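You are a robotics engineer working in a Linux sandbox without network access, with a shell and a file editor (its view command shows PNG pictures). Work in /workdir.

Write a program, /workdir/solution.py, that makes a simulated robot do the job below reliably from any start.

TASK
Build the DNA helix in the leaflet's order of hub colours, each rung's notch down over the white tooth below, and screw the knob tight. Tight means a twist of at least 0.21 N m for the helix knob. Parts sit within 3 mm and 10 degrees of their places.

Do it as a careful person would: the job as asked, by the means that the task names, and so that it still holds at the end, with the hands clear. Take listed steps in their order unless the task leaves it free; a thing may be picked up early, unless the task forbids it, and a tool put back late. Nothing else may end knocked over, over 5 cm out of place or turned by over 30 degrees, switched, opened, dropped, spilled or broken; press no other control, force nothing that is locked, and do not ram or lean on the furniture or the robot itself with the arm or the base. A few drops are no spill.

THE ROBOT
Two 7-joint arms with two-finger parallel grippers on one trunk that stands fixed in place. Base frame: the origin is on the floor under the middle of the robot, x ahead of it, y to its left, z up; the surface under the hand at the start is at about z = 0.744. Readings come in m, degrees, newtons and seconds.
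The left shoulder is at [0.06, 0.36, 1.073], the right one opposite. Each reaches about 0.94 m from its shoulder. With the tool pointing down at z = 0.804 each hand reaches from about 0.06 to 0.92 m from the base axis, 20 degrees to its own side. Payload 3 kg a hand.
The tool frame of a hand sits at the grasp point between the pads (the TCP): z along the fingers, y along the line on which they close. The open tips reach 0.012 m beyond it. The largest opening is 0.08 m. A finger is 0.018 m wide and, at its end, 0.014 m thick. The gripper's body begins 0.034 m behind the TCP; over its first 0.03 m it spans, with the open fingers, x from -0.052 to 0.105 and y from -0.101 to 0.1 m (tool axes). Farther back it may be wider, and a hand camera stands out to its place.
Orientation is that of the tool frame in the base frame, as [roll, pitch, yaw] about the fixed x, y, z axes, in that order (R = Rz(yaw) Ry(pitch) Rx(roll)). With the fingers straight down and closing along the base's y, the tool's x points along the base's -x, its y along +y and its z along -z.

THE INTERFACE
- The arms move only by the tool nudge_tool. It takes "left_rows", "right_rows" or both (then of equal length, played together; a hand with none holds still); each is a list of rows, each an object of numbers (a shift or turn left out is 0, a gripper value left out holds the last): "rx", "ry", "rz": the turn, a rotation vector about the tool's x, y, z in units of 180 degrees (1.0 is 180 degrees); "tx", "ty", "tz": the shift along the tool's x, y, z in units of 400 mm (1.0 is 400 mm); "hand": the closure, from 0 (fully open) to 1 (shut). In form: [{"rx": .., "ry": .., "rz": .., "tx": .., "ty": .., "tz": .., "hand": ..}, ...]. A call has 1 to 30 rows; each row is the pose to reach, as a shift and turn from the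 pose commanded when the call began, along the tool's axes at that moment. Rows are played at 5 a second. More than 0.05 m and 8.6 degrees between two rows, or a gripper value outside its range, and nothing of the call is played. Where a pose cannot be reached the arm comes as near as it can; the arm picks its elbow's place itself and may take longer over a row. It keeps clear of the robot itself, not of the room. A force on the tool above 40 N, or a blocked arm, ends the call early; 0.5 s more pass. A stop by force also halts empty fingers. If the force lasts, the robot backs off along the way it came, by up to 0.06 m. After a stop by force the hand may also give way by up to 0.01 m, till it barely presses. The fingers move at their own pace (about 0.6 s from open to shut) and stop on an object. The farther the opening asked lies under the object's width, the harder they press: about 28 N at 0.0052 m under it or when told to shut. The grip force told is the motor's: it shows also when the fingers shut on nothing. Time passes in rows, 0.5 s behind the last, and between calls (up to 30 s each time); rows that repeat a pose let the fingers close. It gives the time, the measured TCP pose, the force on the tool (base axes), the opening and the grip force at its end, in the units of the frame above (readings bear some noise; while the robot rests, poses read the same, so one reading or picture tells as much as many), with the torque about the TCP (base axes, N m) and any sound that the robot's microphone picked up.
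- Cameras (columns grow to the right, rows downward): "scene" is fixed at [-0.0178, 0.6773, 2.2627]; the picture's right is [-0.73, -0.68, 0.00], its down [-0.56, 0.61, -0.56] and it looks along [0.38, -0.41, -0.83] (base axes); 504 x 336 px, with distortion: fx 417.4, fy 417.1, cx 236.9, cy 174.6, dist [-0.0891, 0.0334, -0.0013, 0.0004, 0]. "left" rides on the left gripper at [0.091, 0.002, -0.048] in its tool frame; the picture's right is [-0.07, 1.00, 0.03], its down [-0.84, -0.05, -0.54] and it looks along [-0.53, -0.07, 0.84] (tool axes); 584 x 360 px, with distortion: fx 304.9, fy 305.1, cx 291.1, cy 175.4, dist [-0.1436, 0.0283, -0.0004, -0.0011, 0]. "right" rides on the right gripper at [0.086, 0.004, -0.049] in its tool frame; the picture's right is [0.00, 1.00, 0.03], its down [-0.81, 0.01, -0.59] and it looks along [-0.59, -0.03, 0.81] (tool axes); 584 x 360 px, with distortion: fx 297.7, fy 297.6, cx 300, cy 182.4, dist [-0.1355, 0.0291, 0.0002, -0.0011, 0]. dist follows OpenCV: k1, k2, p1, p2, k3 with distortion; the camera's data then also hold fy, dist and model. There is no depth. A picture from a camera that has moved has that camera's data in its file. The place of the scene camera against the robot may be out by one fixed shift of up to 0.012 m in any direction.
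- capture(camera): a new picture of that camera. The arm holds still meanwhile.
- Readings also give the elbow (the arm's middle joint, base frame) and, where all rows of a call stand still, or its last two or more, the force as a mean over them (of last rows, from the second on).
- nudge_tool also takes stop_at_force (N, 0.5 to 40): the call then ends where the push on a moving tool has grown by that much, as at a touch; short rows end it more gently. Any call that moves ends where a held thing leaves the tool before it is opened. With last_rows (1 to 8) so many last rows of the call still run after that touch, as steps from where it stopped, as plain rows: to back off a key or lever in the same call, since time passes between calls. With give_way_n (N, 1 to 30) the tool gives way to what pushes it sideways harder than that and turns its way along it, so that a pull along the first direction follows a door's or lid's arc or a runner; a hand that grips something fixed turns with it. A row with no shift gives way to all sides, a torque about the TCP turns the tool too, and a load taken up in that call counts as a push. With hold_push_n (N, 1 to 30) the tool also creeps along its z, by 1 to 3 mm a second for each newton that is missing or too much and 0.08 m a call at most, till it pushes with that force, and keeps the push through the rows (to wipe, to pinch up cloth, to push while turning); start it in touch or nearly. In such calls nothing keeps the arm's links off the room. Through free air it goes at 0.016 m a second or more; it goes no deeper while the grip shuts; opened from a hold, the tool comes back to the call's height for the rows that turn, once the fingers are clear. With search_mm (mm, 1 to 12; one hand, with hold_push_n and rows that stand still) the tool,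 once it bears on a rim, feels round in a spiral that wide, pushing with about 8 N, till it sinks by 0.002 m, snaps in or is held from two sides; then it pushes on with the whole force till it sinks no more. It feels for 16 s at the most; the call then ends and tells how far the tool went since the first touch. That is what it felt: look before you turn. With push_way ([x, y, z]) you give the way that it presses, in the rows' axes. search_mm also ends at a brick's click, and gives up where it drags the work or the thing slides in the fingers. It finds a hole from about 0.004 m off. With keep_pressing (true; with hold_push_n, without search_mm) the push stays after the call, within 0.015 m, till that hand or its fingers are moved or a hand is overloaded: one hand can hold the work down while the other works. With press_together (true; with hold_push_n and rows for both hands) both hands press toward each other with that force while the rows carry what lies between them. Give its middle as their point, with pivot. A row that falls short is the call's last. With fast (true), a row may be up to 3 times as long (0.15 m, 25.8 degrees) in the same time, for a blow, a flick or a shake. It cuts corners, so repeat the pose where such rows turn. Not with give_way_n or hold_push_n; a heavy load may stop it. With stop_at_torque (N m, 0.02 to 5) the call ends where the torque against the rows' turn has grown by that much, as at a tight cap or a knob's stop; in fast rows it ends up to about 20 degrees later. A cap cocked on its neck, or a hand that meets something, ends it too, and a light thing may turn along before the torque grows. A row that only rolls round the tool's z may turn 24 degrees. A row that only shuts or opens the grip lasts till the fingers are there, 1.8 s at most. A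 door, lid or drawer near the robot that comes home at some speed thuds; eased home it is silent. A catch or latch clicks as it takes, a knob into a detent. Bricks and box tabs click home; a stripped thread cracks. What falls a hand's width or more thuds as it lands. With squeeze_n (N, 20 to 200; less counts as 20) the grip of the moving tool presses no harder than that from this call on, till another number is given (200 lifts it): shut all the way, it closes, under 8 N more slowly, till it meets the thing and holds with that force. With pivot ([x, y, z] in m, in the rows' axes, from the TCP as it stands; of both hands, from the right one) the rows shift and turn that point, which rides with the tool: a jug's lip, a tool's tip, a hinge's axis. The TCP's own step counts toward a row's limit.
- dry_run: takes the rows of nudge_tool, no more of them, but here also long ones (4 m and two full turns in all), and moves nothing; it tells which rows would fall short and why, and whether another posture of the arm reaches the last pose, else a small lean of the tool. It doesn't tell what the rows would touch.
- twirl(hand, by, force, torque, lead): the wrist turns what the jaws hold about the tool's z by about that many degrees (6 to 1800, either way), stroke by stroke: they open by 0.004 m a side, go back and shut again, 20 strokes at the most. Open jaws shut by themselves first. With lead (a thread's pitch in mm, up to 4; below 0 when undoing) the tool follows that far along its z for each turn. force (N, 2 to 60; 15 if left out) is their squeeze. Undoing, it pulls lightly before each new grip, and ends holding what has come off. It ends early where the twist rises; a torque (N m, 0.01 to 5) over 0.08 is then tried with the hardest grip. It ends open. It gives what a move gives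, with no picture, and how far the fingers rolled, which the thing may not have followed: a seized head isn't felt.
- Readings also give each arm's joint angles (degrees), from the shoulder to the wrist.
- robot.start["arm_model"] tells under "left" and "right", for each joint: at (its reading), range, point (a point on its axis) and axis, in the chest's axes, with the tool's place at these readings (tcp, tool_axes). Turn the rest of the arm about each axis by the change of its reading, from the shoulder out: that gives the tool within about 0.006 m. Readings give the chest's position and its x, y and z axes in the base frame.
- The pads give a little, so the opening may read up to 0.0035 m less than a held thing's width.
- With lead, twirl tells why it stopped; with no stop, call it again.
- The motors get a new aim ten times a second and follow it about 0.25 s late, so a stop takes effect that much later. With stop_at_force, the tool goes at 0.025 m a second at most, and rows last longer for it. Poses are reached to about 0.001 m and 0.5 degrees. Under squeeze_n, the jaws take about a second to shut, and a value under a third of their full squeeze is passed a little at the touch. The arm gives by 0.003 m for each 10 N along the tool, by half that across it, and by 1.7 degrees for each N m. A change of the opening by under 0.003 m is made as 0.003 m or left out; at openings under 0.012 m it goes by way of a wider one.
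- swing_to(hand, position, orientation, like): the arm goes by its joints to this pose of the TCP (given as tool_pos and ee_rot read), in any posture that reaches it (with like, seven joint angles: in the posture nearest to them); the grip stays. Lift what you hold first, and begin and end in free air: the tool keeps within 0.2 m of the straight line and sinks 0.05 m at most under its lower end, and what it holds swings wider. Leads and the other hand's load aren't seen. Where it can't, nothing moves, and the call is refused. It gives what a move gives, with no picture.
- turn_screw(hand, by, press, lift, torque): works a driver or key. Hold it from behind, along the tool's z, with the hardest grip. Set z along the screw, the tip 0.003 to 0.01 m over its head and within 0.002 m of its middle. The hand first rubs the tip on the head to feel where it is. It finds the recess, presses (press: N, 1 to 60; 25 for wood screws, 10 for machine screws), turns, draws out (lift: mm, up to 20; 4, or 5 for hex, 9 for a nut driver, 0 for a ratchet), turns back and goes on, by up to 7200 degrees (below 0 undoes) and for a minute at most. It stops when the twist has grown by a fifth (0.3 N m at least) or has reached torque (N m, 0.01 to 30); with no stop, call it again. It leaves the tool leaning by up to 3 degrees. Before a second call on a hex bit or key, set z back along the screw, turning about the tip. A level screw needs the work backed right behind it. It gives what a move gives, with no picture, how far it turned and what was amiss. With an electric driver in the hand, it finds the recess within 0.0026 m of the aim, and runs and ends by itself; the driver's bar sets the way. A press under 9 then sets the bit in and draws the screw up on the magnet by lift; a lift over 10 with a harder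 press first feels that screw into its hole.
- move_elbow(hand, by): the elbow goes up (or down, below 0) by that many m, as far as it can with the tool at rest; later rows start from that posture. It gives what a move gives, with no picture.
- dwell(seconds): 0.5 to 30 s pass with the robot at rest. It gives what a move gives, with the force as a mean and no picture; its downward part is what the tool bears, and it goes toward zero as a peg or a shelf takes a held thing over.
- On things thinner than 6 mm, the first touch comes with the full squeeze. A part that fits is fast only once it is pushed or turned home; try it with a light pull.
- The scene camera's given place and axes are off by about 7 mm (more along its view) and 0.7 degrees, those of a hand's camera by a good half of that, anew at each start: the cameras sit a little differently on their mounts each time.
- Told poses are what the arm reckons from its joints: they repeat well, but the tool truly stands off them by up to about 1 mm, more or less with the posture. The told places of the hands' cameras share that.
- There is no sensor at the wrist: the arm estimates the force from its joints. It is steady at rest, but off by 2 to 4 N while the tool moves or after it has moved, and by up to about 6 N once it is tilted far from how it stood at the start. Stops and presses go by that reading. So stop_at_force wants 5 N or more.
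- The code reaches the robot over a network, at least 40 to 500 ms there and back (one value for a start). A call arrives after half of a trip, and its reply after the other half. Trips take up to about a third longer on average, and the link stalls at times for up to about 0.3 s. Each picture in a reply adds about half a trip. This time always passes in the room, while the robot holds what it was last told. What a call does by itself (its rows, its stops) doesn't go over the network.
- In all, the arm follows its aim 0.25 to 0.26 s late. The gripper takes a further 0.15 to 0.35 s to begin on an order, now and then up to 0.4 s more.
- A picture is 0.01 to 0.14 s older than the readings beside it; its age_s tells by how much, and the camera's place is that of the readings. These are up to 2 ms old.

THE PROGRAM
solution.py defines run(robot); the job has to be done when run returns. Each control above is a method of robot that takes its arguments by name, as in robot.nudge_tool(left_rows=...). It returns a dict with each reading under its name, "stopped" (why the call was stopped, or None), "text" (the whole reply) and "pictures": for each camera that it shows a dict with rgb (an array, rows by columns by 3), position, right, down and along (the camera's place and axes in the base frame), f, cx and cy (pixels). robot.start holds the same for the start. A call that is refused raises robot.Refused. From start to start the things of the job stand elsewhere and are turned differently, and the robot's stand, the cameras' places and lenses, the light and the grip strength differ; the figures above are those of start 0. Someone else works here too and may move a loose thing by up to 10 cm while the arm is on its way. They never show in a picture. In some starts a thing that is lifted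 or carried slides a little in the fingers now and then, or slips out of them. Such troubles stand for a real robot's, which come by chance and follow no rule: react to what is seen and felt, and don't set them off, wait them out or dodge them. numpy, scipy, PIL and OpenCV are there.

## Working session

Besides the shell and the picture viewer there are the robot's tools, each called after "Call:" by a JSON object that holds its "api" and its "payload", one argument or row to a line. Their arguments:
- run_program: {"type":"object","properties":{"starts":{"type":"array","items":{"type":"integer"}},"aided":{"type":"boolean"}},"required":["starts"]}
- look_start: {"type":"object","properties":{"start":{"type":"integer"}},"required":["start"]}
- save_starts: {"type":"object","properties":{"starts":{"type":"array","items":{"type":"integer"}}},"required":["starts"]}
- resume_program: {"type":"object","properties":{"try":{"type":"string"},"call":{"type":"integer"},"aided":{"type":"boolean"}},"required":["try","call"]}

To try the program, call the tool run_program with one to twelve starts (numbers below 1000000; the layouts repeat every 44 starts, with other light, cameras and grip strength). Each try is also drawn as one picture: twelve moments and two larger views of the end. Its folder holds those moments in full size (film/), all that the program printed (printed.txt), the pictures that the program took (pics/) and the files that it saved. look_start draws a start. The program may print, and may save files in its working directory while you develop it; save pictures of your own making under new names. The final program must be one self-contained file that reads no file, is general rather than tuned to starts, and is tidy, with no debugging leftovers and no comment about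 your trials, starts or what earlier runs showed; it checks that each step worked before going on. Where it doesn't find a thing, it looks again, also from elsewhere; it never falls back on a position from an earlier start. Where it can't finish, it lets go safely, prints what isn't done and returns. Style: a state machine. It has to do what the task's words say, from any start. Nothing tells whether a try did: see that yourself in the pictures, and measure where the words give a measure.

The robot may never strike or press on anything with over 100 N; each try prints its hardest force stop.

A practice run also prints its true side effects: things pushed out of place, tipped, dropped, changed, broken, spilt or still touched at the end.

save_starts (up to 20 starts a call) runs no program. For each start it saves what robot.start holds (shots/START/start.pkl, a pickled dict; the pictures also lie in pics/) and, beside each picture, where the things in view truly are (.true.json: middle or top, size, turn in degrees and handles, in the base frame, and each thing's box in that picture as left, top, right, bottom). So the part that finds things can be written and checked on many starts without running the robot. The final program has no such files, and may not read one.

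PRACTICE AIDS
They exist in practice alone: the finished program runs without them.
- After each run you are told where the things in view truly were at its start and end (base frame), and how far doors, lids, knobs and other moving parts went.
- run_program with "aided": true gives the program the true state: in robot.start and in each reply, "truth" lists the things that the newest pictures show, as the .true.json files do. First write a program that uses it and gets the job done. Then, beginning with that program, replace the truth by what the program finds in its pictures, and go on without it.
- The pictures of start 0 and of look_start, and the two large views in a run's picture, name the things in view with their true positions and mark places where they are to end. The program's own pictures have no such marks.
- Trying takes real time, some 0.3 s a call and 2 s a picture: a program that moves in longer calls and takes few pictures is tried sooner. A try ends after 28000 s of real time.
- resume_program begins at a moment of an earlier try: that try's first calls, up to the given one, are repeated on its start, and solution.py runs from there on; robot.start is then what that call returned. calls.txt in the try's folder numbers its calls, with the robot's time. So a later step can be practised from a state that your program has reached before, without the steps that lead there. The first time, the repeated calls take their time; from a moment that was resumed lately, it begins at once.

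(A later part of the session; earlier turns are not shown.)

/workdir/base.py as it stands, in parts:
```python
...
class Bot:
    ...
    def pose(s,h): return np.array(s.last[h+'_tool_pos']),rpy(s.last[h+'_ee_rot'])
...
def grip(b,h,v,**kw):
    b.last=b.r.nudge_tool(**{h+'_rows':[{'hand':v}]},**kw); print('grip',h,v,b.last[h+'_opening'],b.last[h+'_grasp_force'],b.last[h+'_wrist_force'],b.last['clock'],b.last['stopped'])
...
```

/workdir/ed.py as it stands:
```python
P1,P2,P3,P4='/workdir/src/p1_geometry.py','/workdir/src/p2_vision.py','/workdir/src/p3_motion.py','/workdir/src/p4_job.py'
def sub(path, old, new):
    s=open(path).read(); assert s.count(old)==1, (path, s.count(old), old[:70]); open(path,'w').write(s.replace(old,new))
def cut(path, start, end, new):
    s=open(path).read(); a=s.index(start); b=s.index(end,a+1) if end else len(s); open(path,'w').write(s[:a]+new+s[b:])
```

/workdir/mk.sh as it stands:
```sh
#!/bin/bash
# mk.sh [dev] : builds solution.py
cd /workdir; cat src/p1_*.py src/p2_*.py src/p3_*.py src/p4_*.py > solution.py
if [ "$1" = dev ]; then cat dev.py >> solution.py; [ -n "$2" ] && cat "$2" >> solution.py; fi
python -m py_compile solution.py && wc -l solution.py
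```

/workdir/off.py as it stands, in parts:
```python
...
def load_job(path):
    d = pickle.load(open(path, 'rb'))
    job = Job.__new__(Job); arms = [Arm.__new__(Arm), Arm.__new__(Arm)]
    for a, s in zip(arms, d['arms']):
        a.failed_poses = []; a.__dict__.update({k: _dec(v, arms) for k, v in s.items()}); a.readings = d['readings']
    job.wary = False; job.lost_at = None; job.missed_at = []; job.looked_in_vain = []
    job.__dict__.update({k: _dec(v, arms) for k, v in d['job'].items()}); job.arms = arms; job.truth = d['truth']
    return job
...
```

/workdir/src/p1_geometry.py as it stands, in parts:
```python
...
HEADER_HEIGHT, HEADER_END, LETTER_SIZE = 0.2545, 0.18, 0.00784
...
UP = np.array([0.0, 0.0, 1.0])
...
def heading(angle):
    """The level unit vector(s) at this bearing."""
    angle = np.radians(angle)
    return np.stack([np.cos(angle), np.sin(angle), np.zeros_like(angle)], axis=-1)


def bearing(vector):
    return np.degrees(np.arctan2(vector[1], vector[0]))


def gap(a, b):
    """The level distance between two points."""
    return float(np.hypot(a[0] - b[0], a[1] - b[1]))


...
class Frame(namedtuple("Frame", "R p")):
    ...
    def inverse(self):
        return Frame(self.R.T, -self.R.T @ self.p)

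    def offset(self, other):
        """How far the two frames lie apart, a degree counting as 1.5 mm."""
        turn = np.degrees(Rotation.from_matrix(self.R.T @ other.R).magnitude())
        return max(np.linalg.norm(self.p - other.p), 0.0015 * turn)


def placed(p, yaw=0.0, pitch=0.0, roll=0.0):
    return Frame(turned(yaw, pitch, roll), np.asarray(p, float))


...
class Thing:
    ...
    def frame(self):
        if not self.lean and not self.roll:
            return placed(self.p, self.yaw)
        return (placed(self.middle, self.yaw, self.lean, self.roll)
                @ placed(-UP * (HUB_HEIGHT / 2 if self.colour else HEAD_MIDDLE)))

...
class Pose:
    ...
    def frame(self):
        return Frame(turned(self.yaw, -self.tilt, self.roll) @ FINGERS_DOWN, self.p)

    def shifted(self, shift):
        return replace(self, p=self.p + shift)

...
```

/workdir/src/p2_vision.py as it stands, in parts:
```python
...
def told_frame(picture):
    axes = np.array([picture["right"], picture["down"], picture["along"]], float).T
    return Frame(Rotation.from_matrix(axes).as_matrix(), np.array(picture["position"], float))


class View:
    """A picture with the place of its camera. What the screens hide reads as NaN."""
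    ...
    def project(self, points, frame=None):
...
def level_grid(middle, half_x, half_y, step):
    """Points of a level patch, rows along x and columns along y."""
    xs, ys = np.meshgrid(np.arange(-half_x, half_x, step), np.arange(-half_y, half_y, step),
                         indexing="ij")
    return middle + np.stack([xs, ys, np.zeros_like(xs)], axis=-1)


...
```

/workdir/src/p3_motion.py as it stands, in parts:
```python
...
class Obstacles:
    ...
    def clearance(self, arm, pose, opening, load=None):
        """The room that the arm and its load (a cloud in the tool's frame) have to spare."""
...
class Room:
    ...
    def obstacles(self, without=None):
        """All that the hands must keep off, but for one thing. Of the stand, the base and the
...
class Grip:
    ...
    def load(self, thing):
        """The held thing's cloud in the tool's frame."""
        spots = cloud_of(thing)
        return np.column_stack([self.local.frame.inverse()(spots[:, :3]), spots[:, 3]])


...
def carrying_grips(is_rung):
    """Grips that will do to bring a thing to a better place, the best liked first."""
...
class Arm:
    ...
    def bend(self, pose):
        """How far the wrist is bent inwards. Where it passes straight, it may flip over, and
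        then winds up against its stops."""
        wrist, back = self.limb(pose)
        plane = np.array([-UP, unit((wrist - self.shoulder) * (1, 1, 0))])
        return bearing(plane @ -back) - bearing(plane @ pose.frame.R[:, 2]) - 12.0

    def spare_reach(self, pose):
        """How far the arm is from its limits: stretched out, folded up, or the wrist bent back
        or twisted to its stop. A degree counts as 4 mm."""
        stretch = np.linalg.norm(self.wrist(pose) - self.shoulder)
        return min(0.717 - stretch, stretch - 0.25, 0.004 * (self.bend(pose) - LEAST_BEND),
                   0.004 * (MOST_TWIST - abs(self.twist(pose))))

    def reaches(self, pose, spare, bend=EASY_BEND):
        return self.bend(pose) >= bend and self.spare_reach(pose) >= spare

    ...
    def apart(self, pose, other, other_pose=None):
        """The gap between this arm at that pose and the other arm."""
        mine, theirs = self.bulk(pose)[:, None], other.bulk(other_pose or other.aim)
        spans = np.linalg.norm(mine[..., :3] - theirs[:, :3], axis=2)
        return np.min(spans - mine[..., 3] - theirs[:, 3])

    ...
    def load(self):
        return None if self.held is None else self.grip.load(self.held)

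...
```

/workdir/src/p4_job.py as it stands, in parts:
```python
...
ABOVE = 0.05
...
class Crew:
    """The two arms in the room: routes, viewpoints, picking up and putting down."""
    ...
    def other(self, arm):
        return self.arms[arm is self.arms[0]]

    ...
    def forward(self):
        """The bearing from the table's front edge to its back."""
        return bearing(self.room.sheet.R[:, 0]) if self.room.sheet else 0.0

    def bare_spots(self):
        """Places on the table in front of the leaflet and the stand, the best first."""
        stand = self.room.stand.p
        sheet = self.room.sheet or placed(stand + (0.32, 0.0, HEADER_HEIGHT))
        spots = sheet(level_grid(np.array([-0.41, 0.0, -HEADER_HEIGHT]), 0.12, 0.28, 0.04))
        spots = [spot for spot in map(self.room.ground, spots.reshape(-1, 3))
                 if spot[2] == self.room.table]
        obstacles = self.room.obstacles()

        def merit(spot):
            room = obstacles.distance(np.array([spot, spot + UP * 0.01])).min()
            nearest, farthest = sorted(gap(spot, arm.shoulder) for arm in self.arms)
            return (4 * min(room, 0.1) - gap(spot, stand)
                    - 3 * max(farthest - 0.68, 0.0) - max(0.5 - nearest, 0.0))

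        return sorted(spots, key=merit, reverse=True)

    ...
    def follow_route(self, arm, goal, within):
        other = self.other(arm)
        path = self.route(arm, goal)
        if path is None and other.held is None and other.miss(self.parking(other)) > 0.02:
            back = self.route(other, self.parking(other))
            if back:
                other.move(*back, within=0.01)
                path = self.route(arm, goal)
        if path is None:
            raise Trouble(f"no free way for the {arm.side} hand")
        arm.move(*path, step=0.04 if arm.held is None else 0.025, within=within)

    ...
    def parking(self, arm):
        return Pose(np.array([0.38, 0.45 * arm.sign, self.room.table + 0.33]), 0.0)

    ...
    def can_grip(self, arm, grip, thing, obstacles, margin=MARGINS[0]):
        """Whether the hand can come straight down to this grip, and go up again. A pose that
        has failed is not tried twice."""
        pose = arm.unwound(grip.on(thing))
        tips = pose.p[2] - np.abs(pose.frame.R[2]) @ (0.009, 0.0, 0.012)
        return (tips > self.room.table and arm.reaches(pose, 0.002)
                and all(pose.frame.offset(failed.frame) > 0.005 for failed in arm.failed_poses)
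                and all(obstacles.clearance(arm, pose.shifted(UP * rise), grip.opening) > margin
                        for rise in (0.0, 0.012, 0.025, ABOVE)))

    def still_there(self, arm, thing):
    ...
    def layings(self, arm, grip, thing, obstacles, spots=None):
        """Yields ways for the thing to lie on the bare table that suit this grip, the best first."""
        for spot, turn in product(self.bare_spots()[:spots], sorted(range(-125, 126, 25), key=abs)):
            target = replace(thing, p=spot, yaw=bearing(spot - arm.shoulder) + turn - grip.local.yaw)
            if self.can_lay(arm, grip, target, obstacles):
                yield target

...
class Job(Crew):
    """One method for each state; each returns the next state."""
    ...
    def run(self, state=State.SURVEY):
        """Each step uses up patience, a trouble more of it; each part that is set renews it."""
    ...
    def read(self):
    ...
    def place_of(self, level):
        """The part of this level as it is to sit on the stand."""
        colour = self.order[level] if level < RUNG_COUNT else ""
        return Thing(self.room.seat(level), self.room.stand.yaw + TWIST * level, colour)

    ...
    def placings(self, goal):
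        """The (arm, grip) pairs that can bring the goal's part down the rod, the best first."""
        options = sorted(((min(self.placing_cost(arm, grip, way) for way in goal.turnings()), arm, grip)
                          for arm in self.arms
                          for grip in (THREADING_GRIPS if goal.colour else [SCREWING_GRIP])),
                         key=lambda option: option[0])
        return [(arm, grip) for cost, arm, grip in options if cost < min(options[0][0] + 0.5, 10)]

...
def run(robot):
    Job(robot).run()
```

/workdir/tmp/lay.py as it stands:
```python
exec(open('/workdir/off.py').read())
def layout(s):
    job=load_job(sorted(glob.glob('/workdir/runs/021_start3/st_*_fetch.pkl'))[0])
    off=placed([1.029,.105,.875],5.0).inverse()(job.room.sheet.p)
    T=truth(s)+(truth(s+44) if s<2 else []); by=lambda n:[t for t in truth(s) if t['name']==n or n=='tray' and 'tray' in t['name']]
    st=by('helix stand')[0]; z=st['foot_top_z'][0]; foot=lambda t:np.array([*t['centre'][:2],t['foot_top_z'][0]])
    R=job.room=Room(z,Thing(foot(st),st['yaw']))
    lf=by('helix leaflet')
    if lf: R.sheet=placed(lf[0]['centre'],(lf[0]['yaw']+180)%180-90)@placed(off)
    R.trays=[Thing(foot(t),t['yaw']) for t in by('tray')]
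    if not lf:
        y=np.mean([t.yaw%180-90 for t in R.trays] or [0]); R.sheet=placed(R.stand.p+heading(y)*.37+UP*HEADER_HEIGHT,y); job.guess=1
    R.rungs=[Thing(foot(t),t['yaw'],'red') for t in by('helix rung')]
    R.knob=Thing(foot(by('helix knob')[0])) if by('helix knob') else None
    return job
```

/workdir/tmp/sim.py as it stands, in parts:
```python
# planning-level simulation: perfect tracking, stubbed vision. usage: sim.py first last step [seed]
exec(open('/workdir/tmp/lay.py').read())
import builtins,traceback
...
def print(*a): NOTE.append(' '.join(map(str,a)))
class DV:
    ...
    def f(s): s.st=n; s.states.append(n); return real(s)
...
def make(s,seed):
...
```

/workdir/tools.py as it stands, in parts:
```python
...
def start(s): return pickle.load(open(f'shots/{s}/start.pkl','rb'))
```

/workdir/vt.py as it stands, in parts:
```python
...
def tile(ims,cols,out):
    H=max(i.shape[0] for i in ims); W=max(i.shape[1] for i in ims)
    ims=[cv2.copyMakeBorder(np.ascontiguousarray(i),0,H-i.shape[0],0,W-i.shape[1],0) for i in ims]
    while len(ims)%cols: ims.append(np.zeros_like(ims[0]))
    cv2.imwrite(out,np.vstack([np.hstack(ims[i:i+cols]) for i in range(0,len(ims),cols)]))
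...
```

```bash
cd /workdir && grep -E "RES|TEXT" runs/038_start34/log.txt | cut -c1-520;  cat tmp/sim0.txt tmp/sim1.txt | grep -v ^ok | sed -E "s/\[\(.*\)\] [0-9]//" | cut -c1-200; cat tmp/sim?.txt | wc -l
```

```text
[1094 1819s] RES idle+ grip 0.0 -2/-57/-167 -6/-57/-167 -6/-57/-167 -9/-57/-167 -13/-57/-167 0/-57/-167 -3/-57/-167 -11/-57/-167 7/-57/-167 -1/-57/-167 5/-57/-167 9/-57/-167
[1106 1833s] RES idle- grip 0.1 6/-57/-167 2/-57/-167 1/-57/-167 7/-57/-167 -1/-57/-167 -2/-57/-167 2/-57/-167 -3/-57/-167 5/-57/-167 2/-57/-167 4/-57/-167 13/-57/-167
[1124 1854s] RES more grip 19.8 22/-57/-167 11/-57/-167 14/-57/-167 5/-57/-167 -1/-57/-167 7/-58/-167 11/-58/-167 9/-58/-167 7/-58/-167 -4/-58/-167 -17/-58/-167 20/-58/-167 9/-59/-167 20/-59/-167 6/-59/-167 19/-59/-167
[1156 1892s] RES undo grip 18.0 -20/-59/-167 -18/-59/-167 -13/-59/-167 -10/-59/-167 -30/-57/-167 -25/-52/-167 -11/-47/-167 -7/-42/-167 -12/-37/-167 -12/-32/-167 -7/-26/-167 -5/-21/-167 -4/-17/-167 -3/-11/-167 -1/-6/-167 -2/-2/-167 0/3/-167 3/9/-167 -7/14/-167 -15/19/-167 -5/24/-167 -7/29/-167 -7/34/-167 -4/39/-167 -10/44/-167 -13/49/-167 -15/54/-167 -16/59/-167 -14/64/-167 -16/69/-167 -7/74/-167 -14/79/-167
[1192 1934s] RES redo grip 19.7 -4/74/-167 -11/69/-167 -11/64/-167 -1/59/-167 -8/54/-167 -9/49/-167 -9/44/-167 -13/39/-167 -17/34/-167 -10/29/-167 -7/24/-167 -12/19/-167 -8/14/-167 -6/9/-167 -3/4/-167 3/-1/-167 -1/-6/-167 6/-11/-167 12/-16/-167 10/-21/-167 -4/-26/-167 -10/-31/-167 -11/-36/-167 -5/-41/-167 4/-45/-167 7/-49/-167 26/-53/-167 30/-57/-167 24/-58/-167 15/-59/-167 10/-59/-167 5/-59/-167 15/-59/-167 13/-59/-167 12/-59/-167 -2/-59/-167
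[1213 1961s] RES p4 grip 20.2 22/-59/-167 3/-59/-167 4/-59/-167 -2/-59/-167 9/-59/-167 22/-60/-167 18/-60/-167 17/-60/-167 8/-60/-167 -2/-60/-167 -5/-60/-167 -4/-60/-167 16/-60/-167 14/-60/-168 1/-60/-168 6/-61/-168
[1217 1980s]      TEXT fingers rolled: 8.0 | strokes: 2 | stopped: the twist at the wrist rose to the torque asked for
[1217 1980s] RES twirl [-61.0, -168.0]
ODD 2 1 True [ 0.69 -0.1 ] 10 597 [0.006, 0.048]   {'FETCH: the red rung could not be gripped where it lay': 1} 23
ODD 12 1 True [ 0.82 -0.07] 10 548 [0.007, 0.044]  moved  {} 15
ODD 42 1 True [ 0.8  -0.05] 10 531 [0.005, 0.055]  moved  {} 15
ODD 6 2 True [ 0.82 -0.14] 10 546 [0.009, 0.049]  moved  {} 15
ODD 22 2 True [ 0.82 -0.11] 10 558 [-0.0, 0.049]  moved  {} 16
ODD 38 2 True [ 0.81 -0.02] 10 576 [0.002, 0.051]  moved  {} 17
ODD 6 3 True [ 0.7  -0.12] 10 581 [0.002, 0.051]   {'FETCH: the red rung could not be gripped where it lay': 2} 19
ODD 12 3 True [ 0.81 -0.06] 10 596 [0.007, 0.046]  moved  {} 17
ODD 22 3 True [ 0.63 -0.1 ] 10 554 [0.004, 0.048]   {'FETCH: no free way for the left hand': 1} 20
ODD 42 3 True [ 0.81 -0.05] 10 527 [0.005, 0.055]  moved  {} 15
ODD 1 1 True [0.8  0.01] 10 559 [-0.005, 0.05]  moved  {} 17
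ODD 23 1 True [0.79 0.02] 10 552 [0.013, 0.046]  moved  {} 23
ODD 27 1 True [ 0.82 -0.22] 10 550 [-0.004, 0.042]  moved  {} 14
ODD 29 1 True [ 0.64 -0.17] 10 597 [-0.001, 0.045]   {'FETCH: the blue rung could not be gripped where it lay': 5} 37
ODD 31 1 True [ 0.78 -0.  ] 10 499 [0.011, 0.053]  moved  {} 14
ODD 13 2 True [ 0.85 -0.1 ] 10 520 [0.004, 0.053]  moved moved  {} 15
ODD 23 2 False [0.67 0.09] 1 245 [-0.003, 0.049]   {'FETCH: the red rung could not be gripped where it lay': 1, 'FETCH: the blue rung could not be gripped where it lay': 9} 60
ODD 31 2 True [ 0.77 -0.01] 10 549 [-0.002, 0.054]  moved  {} 16
ODD 17 3 True [ 0.62 -0.13] 10 601 [-0.003, 0.047]   {'FETCH: no free way for the left hand': 2} 21
ODD 19 3 True [0.63 0.04] 10 494 [-0.021, 0.051]   {} 17
ODD 27 3 True [ 0.81 -0.23] 10 528 [0.007, 0.042]  moved  {} 15
ODD 35 3 True [ 0.8  -0.04] 10 502 [0.005, 0.049]  moved  {} 15
ODD 43 3 True [ 0.82 -0.18] 10 509 [0.002, 0.044]  moved  {} 13
176
```

```bash
cd /workdir && cat > tmp/c3.py <<'E'
__name__='x'; exec(open('/workdir/tmp/sim.py').read())
P=builtins.print
rs=Job.slide_clear
def sc(s,t):
    p0=t.p.copy(); c=s.calls; rs(s,t); q=min(s.room.rungs,key=lambda r:gap(r.p,p0))
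    P('slide',len(s.room.stack),t.colour,p0,round(t.yaw),'->',(q.p-p0).round(3),s.calls-c,'stand',s.room.stand.p,[round(gap(p0,a.shoulder),3) for a in s.arms],[(x.p[:2].round(2),round(x.yaw)) for x in s.room.trays if gap(x.p,p0)<.2],flush=True)
Job.slide_clear=sc
rr=Crew.follow_route
def fr(s,arm,goal,within):
    try: rr(s,arm,goal,within)
    except Trouble:
        import inspect
        ob=s.room.obstacles(); P('noway',[f.function for f in inspect.stack()[1:5]],arm.side,'stand',s.room.stand.p,len(s.room.stack))
        for q in (arm.aim,goal): P('  ',q.p,round(q.yaw),round(q.tilt),'bend',round(arm.bend(q)),'spare',round(arm.spare_reach(q),3),'apart',round(arm.apart(q,s.other(arm)),3),[round(ob.clearance(arm,q.shifted(UP*h),arm.opening,arm.load()),3).item() for h in (0,.02,.05,.1,.2)],[round(arm.spare_reach(q.shifted(UP*h)),3).item() for h in (.05,.1,.2)])
        raise
Crew.follow_route=fr
for s,seed in eval(sys.argv[1]):
    NOTE.clear(); job=make(s,seed); job.run(); P(s,seed,NOTE[-1])
E
export OMP_NUM_THREADS=1; (python tmp/c3.py "[(23,2)]" > tmp/a.txt 2>&1 &); python tmp/c3.py "[(22,3),(17,3),(29,1)]" | cut -c1-220; cut -c1-220 tmp/a.txt
```

```text
noway ['travel', 'pick_up', 'fetch', 'f'] left stand [ 0.6264 -0.1032  0.741 ] 6
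   [0.38  0.45  1.071] 0 0 bend 65 spare 0.069 apart 0.487 [0.04, 0.04, 0.04, 0.04, 0.04] [0.103, 0.141, 0.223]
   [ 0.5093 -0.26    0.8071] 23 27 bend 48 spare 0.049 apart 0.039 [0.037, 0.04, 0.04, 0.04, 0.04] [0.053, 0.054, 0.044]
22 3 The helix is built, and the knob took a twist of 0.30 N m.
noway ['travel', 'pick_up', 'fetch', 'f'] left stand [ 0.6185 -0.1312  0.74  ] 7
   [0.38 0.45 1.07] 0 0 bend 64 spare 0.068 apart 0.487 [0.04, 0.04, 0.04, 0.04, 0.04] [0.102, 0.14, 0.222]
   [ 0.427  -0.3313  0.8061] 15 27 bend 52 spare 0.032 apart 0.003 [0.037, 0.04, 0.04, 0.04, 0.04] [0.036, 0.037, 0.028]
noway ['travel', 'pick_up', 'fetch', 'f'] left stand [ 0.6185 -0.1312  0.74  ] 8
   [0.38 0.45 1.07] 0 0 bend 64 spare 0.068 apart 0.487 [0.04, 0.04, 0.04, 0.04, 0.04] [0.102, 0.14, 0.222]
   [ 0.4394 -0.2944  0.8061] 18 27 bend 46 spare 0.057 apart 0.019 [0.037, 0.04, 0.04, 0.04, 0.04] [0.062, 0.062, 0.053]
17 3 The helix is built, and the knob took a twist of 0.30 N m.
slide 7 blue [0.759 0.041 0.735] 70 -> [-0.007  0.009  0.   ] 7 stand [ 0.6368 -0.1723  0.731 ] [0.768, 0.806] [(array([0.7 , 0.11]), -105)]
slide 7 blue [0.7516 0.0505 0.735 ] 70 -> [0.002 0.012 0.   ] 7 stand [ 0.6368 -0.1723  0.731 ] [0.758, 0.804] [(array([0.7 , 0.11]), -105)]
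slide 7 blue [0.7537 0.0623 0.735 ] 70 -> [0.005 0.011 0.   ] 7 stand [ 0.6368 -0.1723  0.731 ] [0.755, 0.812] [(array([0.7 , 0.11]), -105)]
slide 7 blue [0.759  0.0731 0.735 ] 70 -> [0.002 0.012 0.   ] 7 stand [ 0.6368 -0.1723  0.731 ] [0.756, 0.822] [(array([0.7 , 0.11]), -105)]
slide 7 blue [0.761  0.0849 0.735 ] 70 -> [0.002 0.012 0.   ] 7 stand [ 0.6368 -0.1723  0.731 ] [0.753, 0.83] [(array([0.7 , 0.11]), -105)]
29 1 The helix is built, and the knob took a twist of 0.30 N m.
slide 0 red [ 0.737 -0.144  0.746] -79 -> [-0.012  0.001  0.   ] 7 stand [0.6725 0.0857 0.742 ] [0.844, 0.711] [(array([ 0.66, -0.19]), -100)]
slide 1 blue [0.633 0.29  0.746] -106 -> [ 0.009 -0.008  0.   ] 7 stand [0.6725 0.0857 0.742 ] [0.577, 0.867] [(array([0.74, 0.34]), -106)]
slide 1 blue [0.6422 0.2823 0.746 ] -106 -> [0.002 0.012 0.   ] 7 stand [0.6725 0.0857 0.742 ] [0.587, 0.867] [(array([0.74, 0.34]), -106)]
slide 1 blue [0.699 0.414 0.746] 71 -> [0.012 0.    0.   ] 7 stand [0.6725 0.0857 0.742 ] [0.641, 1.004] [(array([0.74, 0.34]), -106)]
slide 1 blue [0.6443 0.2941 0.746 ] -106 -> [-0.003 -0.012  0.   ] 7 stand [0.6725 0.0857 0.742 ] [0.588, 0.877] [(array([0.74, 0.34]), -106)]
slide 1 blue [0.711 0.414 0.746] 71 -> [-0.007  0.009  0.   ] 7 stand [0.6725 0.0857 0.742 ] [0.653, 1.011] [(array([0.74, 0.34]), -106)]
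slide 1 blue [0.6414 0.2825 0.746 ] -106 -> [0.002 0.012 0.   ] 7 stand [0.6725 0.0857 0.742 ] [0.587, 0.866] [(array([0.74, 0.34]), -106)]
slide 1 blue [0.7036 0.4235 0.746 ] 71 -> [-0.012 -0.002  0.   ] 7 stand [0.6725 0.0857 0.742 ] [0.647, 1.014] [(array([0.74, 0.34]), -106)]
slide 1 blue [0.6435 0.2943 0.746 ] -106 -> [-0.003 -0.012  0.   ] 7 stand [0.6725 0.0857 0.742 ] [0.587, 0.877] [(array([0.74, 0.34]), -106)]
slide 1 blue [0.6919 0.421  0.746 ] 71 -> [0.012 0.    0.   ] 7 stand [0.6725 0.0857 0.742 ] [0.635, 1.005] [(array([0.74, 0.34]), -106)]
23 2 Not done: 9 rungs are still to be set, and the knob is not tight.
```

```bash
cd /workdir && cat > tmp/c4.py <<'E'
__name__='x'; exec(open('/workdir/tmp/sim.py').read())
P=builtins.print
class Stop(Exception): pass
rs=Job.slide_clear
def sc(s,t):
    if t.colour=='red': return rs(s,t)
    R=s.room; pl=s.placings(s.place_of(len(R.stack))); ob,em=R.obstacles(),R.obstacles(without=t)
    P([(a.side,g.local.yaw) for a,g in pl],t.p,'stand',R.stand.p,'sheet',R.sheet.p)
    for a in s.arms: P(a.side,[(g.width,round(g.local.yaw),g.local.tilt) for g in carrying_grips(True) if s.can_grip(a,g,t,ob)][:4],sum(s.can_grip(a,g,t,ob) for g in carrying_grips(True)))
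    T=list(s.layings(*pl[0],t,em)); P(len(T),[(*x.p[:2].round(2).tolist(),round(x.yaw)) for x in T[:70:8]])
    P('spots',np.array(s.bare_spots()[:12])[:,:2].round(2).tolist())
    raise Stop
Job.slide_clear=sc
for s,seed in eval(sys.argv[1]):
    try: make(s,seed).run()
    except Stop: pass
E
python tmp/c4.py "[(23,2),(29,1)]" | cut -c1-260
```

```text
[('right', 0.0)] [0.633 0.29  0.746] stand [0.6725 0.0857 0.742 ] sheet [ 1.0945 -0.0222  0.9965]
left [(0.008, 90, 0.0), (0.008, 90, -15.0), (0.008, 90, 0.0), (0.008, 90, -15.0)] 5
right [] 0
0 []
spots [[0.57, 0.06], [0.56, 0.02], [0.6, 0.01], [0.64, 0.0], [0.58, 0.1], [0.61, 0.05], [0.55, -0.02], [0.59, 0.14], [0.68, -0.01], [0.54, -0.06], [0.53, -0.1], [0.65, 0.04]]
[('left', 0.0), ('right', 180.0), ('right', 0.0)] [0.759 0.041 0.735] stand [ 0.6368 -0.1723  0.731 ] sheet [ 1.0669 -0.1645  0.9855]
left [(0.0114, 180, 0.0), (0.0114, 180, 8.0), (0.0114, 180, 14.0), (0.0114, 180, -15.0)] 65
right [(0.0114, 0, 0.0), (0.0114, 0, 8.0), (0.0114, 0, 14.0), (0.0114, 0, 0.0)] 34
0 []
spots [[0.54, -0.08], [0.54, -0.12], [0.58, -0.08], [0.54, -0.16], [0.62, -0.08], [0.54, -0.04], [0.58, -0.04], [0.58, -0.12], [0.54, -0.2], [0.62, -0.04], [0.54, 0.08], [0.54, 0.04]]
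```

```bash
cd /workdir && cat > tmp/c5.py <<'E'
exec(open('/workdir/off.py').read())
ims=[]
for run,s in (('033_start23',23),('034_start29',29),('035_start40',40),('035_start38',38),('035_start34',34),('034_start21',21)):
    job=load_job(sorted(glob.glob(f'/workdir/runs/{run}/st_*_fetch.pkl'))[0]); R=job.room
    pic=pickle.load(open(f'/workdir/shots/{s}/start.pkl','rb'))['pictures']['scene']; v=View(pic,told_frame(pic),np.ones(3))
    g=R.sheet(level_grid(np.array([-0.45,0,-HEADER_HEIGHT]),0.55,0.55,0.0025))
    im=cv2.remap(pic['rgb'],v.project(g).astype(np.float32),None,cv2.INTER_LINEAR)[...,::-1].copy()
    for x in (-.53,-.6,-.7,-.8): k=int((x+1)/.0025); im[k,::4]=(255,0,255)
    ims.append(im[::-1,::-1]); print(s,R.sheet.p,round(job.forward()),R.sheet.inverse()(R.stand.p))
tile(ims,3,'/workdir/tmp/c5.png')
E
python tmp/c5.py
```

```text
23 [ 0.9934 -0.0172  0.9969] -8 [-0.2685  0.0394 -0.2545]
29 [ 1.0457 -0.1867  0.9856] 2 [-0.3476  0.0379 -0.2545]
40 [ 0.9167 -0.1755  0.9849] -8 [-0.3572  0.0091 -0.2545]
38 [1.044  0.003  0.9999] 6 [-0.2272  0.0022 -0.2545]
34 [ 0.9414 -0.1112  0.9884] -8 [-0.354  -0.0064 -0.2545]
21 [0.9706 0.0914 0.9954] 0 [-0.3439 -0.0981 -0.2545]
```

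View /workdir/tmp/c5.png

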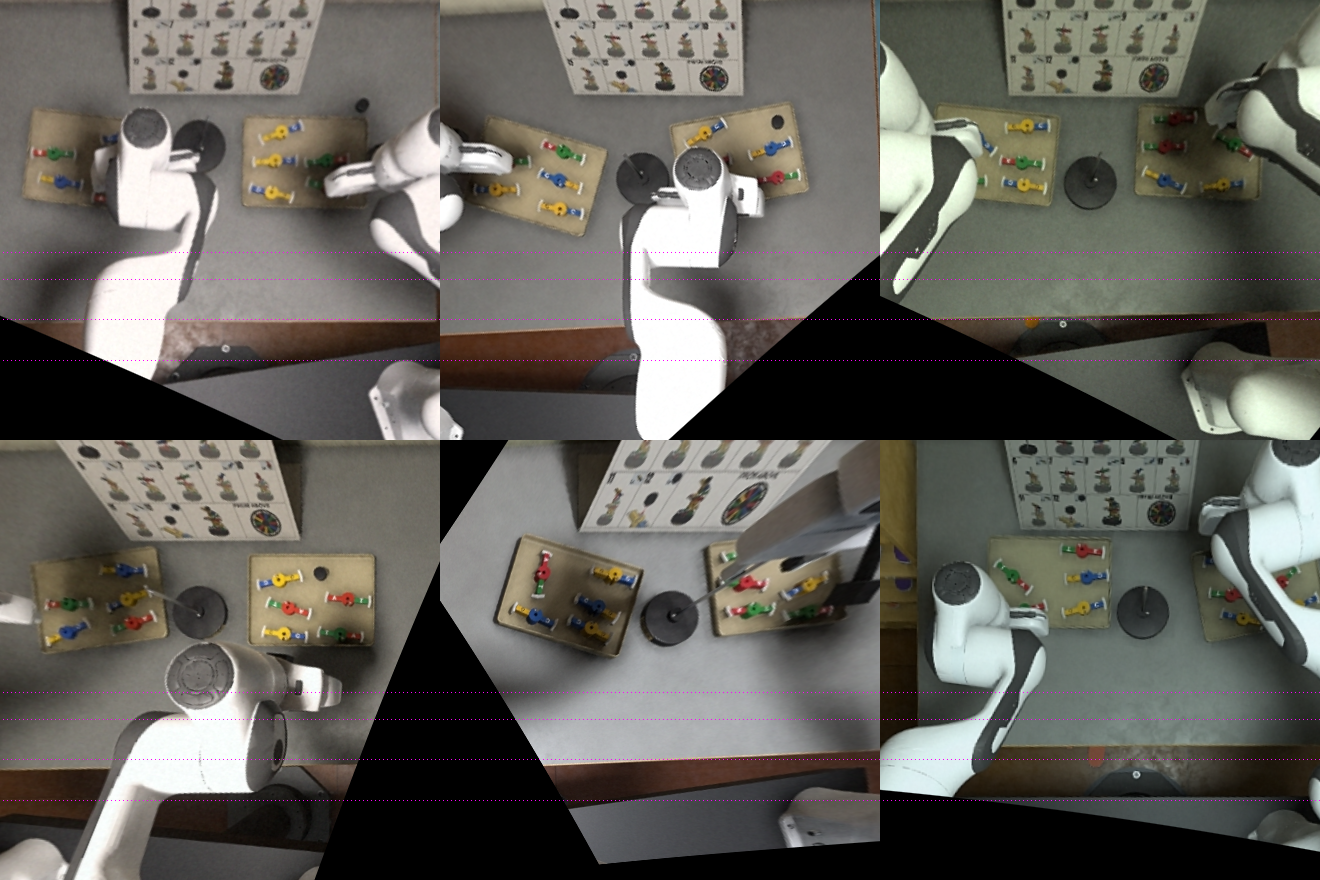

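```bash
cd /workdir && python - <<'E'
import sys; sys.path.insert(0,'/workdir')
from ed import *
sub(P4,'''        """Places on the table in front of the leaflet and the stand, the best first."""''',
'''        """Places on the table in front of the leaflet, the best first: roomy, near the stand,
        within both arms' easy reach, and well off the table's edge."""''')
sub(P4,"np.array([-0.41, 0.0, -HEADER_HEIGHT]), 0.12, 0.28, 0.04))","np.array([-0.45, 0.0, -HEADER_HEIGHT]), 0.16, 0.28, 0.04))")
sub(P4,'''            return (4 * min(room, 0.1) - gap(spot, stand)
''','''            edgewards = max(-sheet.inverse()(spot)[0] - 0.53, 0.0)
            return (4 * min(room, 0.1) - gap(spot, stand) - 6 * edgewards
''')
sub(P4,'''        return (tips > self.room.table and arm.reaches(pose, 0.002)
                and all(pose.frame.offset(failed.frame) > 0.005 for failed in arm.failed_poses)
                and all(obstacles.clearance(arm, pose.shifted(UP * rise), grip.opening) > margin
                        for rise in (0.0, 0.012, 0.025, ABOVE)))
''','''        other = self.other(arm)
        return (tips > self.room.table and arm.reaches(pose, 0.002)
                and all(pose.frame.offset(failed.frame) > 0.005 for failed in arm.failed_poses)
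                and all(obstacles.clearance(arm, pose.shifted(UP * rise), grip.opening) > margin
                        for rise in (0.0, 0.012, 0.025, ABOVE))
                and arm.apart(pose, other, self.parking(other)) > 0.07)
''')
s=open('/workdir/tmp/lay.py').read().replace("heading(y)*.37","heading(y)*(.27+.09*np.random.default_rng(s).random())"); open('/workdir/tmp/lay.py','w').write(s)
E
export OMP_NUM_THREADS=1 OPENBLAS_NUM_THREADS=1; (nohup python tmp/sim.py 0 44 2 0 4 > tmp/sim0.txt 2>&1 &); (nohup python tmp/sim.py 1 44 2 0 4 > tmp/sim1.txt 2>&1 &) ; sleep 570; cat tmp/sim?.txt | wc -l
```

```text
49
```

```bash
cd /workdir && while pgrep -f tmp/sim.py >/dev/null && [ $((++i)) -lt 55 ]; do sleep 10; done; cat tmp/sim0.txt tmp/sim1.txt | grep -v ^ok | sed -E "s/\[\(.*\)\] [0-9]//" | cut -c1-200; cat tmp/sim?.txt | wc -l; awk 'length>100{n++} END{print n" long lines"}' src/*.py; awk 'length>104{print FILENAME":"FNR": "length}' src/*.py
```

```text
ODD 2 0 False [ 0.65 -0.04] 9 475 [0.003, 0.049]   {'FETCH: the yellow rung could not be gripped where it lay': 9} 41
ODD 26 0 False [ 0.64 -0.06] 9 424 [0.004, 0.056]   {'FETCH: the yellow rung could not be gripped where it lay': 9} 39
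ODD 32 0 False [ 0.7  -0.07] 9 479 [0.018, 0.047]   {'FETCH: the yellow rung could not be gripped where it lay': 9} 37
ODD 2 4 False [ 0.64 -0.12] 7 409 [0.005, 0.046]   {'FETCH: the blue rung could not be gripped where it lay': 9} 40
ODD 28 4 True [0.8  0.02] 10 572 [0.003, 0.045]  moved  {} 19
ODD 32 4 False [ 0.76 -0.03] 7 411 [0.035, 0.049]   {'FETCH: the blue rung could not be gripped where it lay': 9} 33
ODD 38 4 True [ 0.8  -0.01] 10 567 [0.007, 0.052]  moved  {} 18
ODD 11 0 False [ 0.58 -0.1 ] 5 345 [0.017, 0.054]   {'FETCH: the red rung could not be gripped where it lay': 9} 60
ODD 25 0 False [ 0.68 -0.04] 7 415 [0.016, 0.045]   {'FETCH: the blue rung could not be gripped where it lay': 9} 41
ODD 1 4 True [0.84 0.01] 10 573 [-0.003, 0.05]  moved moved  {} 20
ODD 3 4 True [0.8  0.07] 10 537 [0.002, 0.051]  moved  {} 18
ODD 11 4 False [ 0.5  -0.04] 6 384 [-0.002, 0.05]   {'FETCH: the green rung could not be gripped where it lay': 9} 51
ODD 25 4 False [ 0.62 -0.05] 6 354 [-0.002, 0.054]   {'FETCH: the green rung could not be gripped where it lay': 9} 41
88
19 long lines
src/p3_motion.py:52: 106
src/p3_motion.py:280: 106
src/p4_job.py:71: 106
```

```bash
cd /workdir && cat > tmp/c6.py <<'E'
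exec(open('/workdir/tmp/lay.py').read())
import re
S={}
for r in sorted(os.listdir('/workdir/runs')):
    if '_start' not in r: continue
    s=int(r.split('start')[1].split('_')[0])%44
    for f in sorted(glob.glob(f'/workdir/runs/{r}/st_*_fetch.pkl')+glob.glob(f'/workdir/runs/{r}/st_*_measure_stand.pkl'))[:1]:
        try:
            sh=load_job(f).room.sheet
            if sh: S[s]=(sh.p,bearing(sh.R[:,0]))
        except Exception as e: pass
pickle.dump(S,open('/workdir/tmp/sheets.pkl','wb'))
print(len(S),[s for s in range(44) if s not in S and hasattr(layout(s),'guess')])
for s in (2,26,32,11,25): j=layout(s); print(s,hasattr(j,'guess'),j.room.sheet.p,S.get(s))
E
python tmp/c6.py
```

```text
30 [0, 4, 5, 10, 16, 17, 18, 32, 35]
2 True [0.9266 0.0526 0.9945] (array([1.012 , 0.1304, 0.994 ]), np.float64(12.0))
26 True [0.9514 0.0063 0.9975] (array([ 1.0087, -0.071 ,  0.998 ]), np.float64(-3.0000000000000004))
32 True [0.9784 0.0012 0.9915] None
11 True [ 0.8551 -0.052   0.9915] (array([ 0.9687, -0.1352,  0.9919]), np.float64(-4.5))
25 True [0.959  0.0258 1.0035] (array([1.0231, 0.1549, 1.0032]), np.float64(16.0))
```

```bash
cd /workdir && python - <<'E'
s=open('/workdir/tmp/lay.py').read().replace("heading(y)*(.27+.09*np.random.default_rng(s).random())","heading(y)*.36")
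s=s.replace("    R.rungs=","    S=pickle.load(open('/workdir/tmp/sheets.pkl','rb'))\n    if s in S: R.sheet=placed([*S[s][0][:2],z+HEADER_HEIGHT],S[s][1])\n    R.rungs=")
open('/workdir/tmp/lay.py','w').write(s)
E
export OMP_NUM_THREADS=1 OPENBLAS_NUM_THREADS=1; (python tmp/sim.py 2 33 24 0 4 > tmp/sim0.txt;  python tmp/sim.py 30 41 10 0 >> tmp/sim0.txt ) & (python tmp/sim.py 11 26 14 0 4; python tmp/sim.py 23 30 6 1 2) > tmp/sim1.txt; wait; cat tmp/sim0.txt tmp/sim1.txt | sed -E "s/\[\(.*\)\] [0-9]//" | cut -c1-160; ./mk.sh dev; rm -rf tmp/src_v8; cp -r src tmp/src_v8
```

```text
ok 2 0 True [ 0.65 -0.04] 10 537 [0.003, 0.049]   {} 20
ok 26 0 True [ 0.64 -0.06] 10 452 [-0.0, 0.056]   {} 14
ok 2 4 True [ 0.64 -0.12] 10 542 [0.01, 0.046]   {} 24
ok 26 4 True [ 0.59 -0.08] 10 485 [0.011, 0.052]   {} 18
ok 30 0 True [ 0.67 -0.04] 10 505 [0.009, 0.046]   {} 21
ok 40 0 True [ 0.56 -0.11] 10 510 [-0.016, 0.057]   {} 20
ok 11 0 True [ 0.58 -0.1 ] 10 490 [0.009, 0.054]   {} 20
ok 25 0 True [ 0.68 -0.04] 10 550 [0.004, 0.045]   {} 22
ok 11 4 True [ 0.5  -0.04] 10 469 [0.003, 0.045]   {} 19
ok 25 4 True [ 0.62 -0.05] 10 537 [0.0, 0.052]   {} 23
ODD 23 1 True [0.79 0.02] 10 571 [0.014, 0.046]  moved  {} 21
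ok 29 1 True [ 0.64 -0.17] 10 494 [-0.001, 0.045]   {} 21
ok 23 2 True [0.67 0.09] 10 495 [0.005, 0.049]   {} 20
ok 29 2 True [ 0.64 -0.13] 10 515 [-0.005, 0.045]   {} 21
2465 solution.py
```

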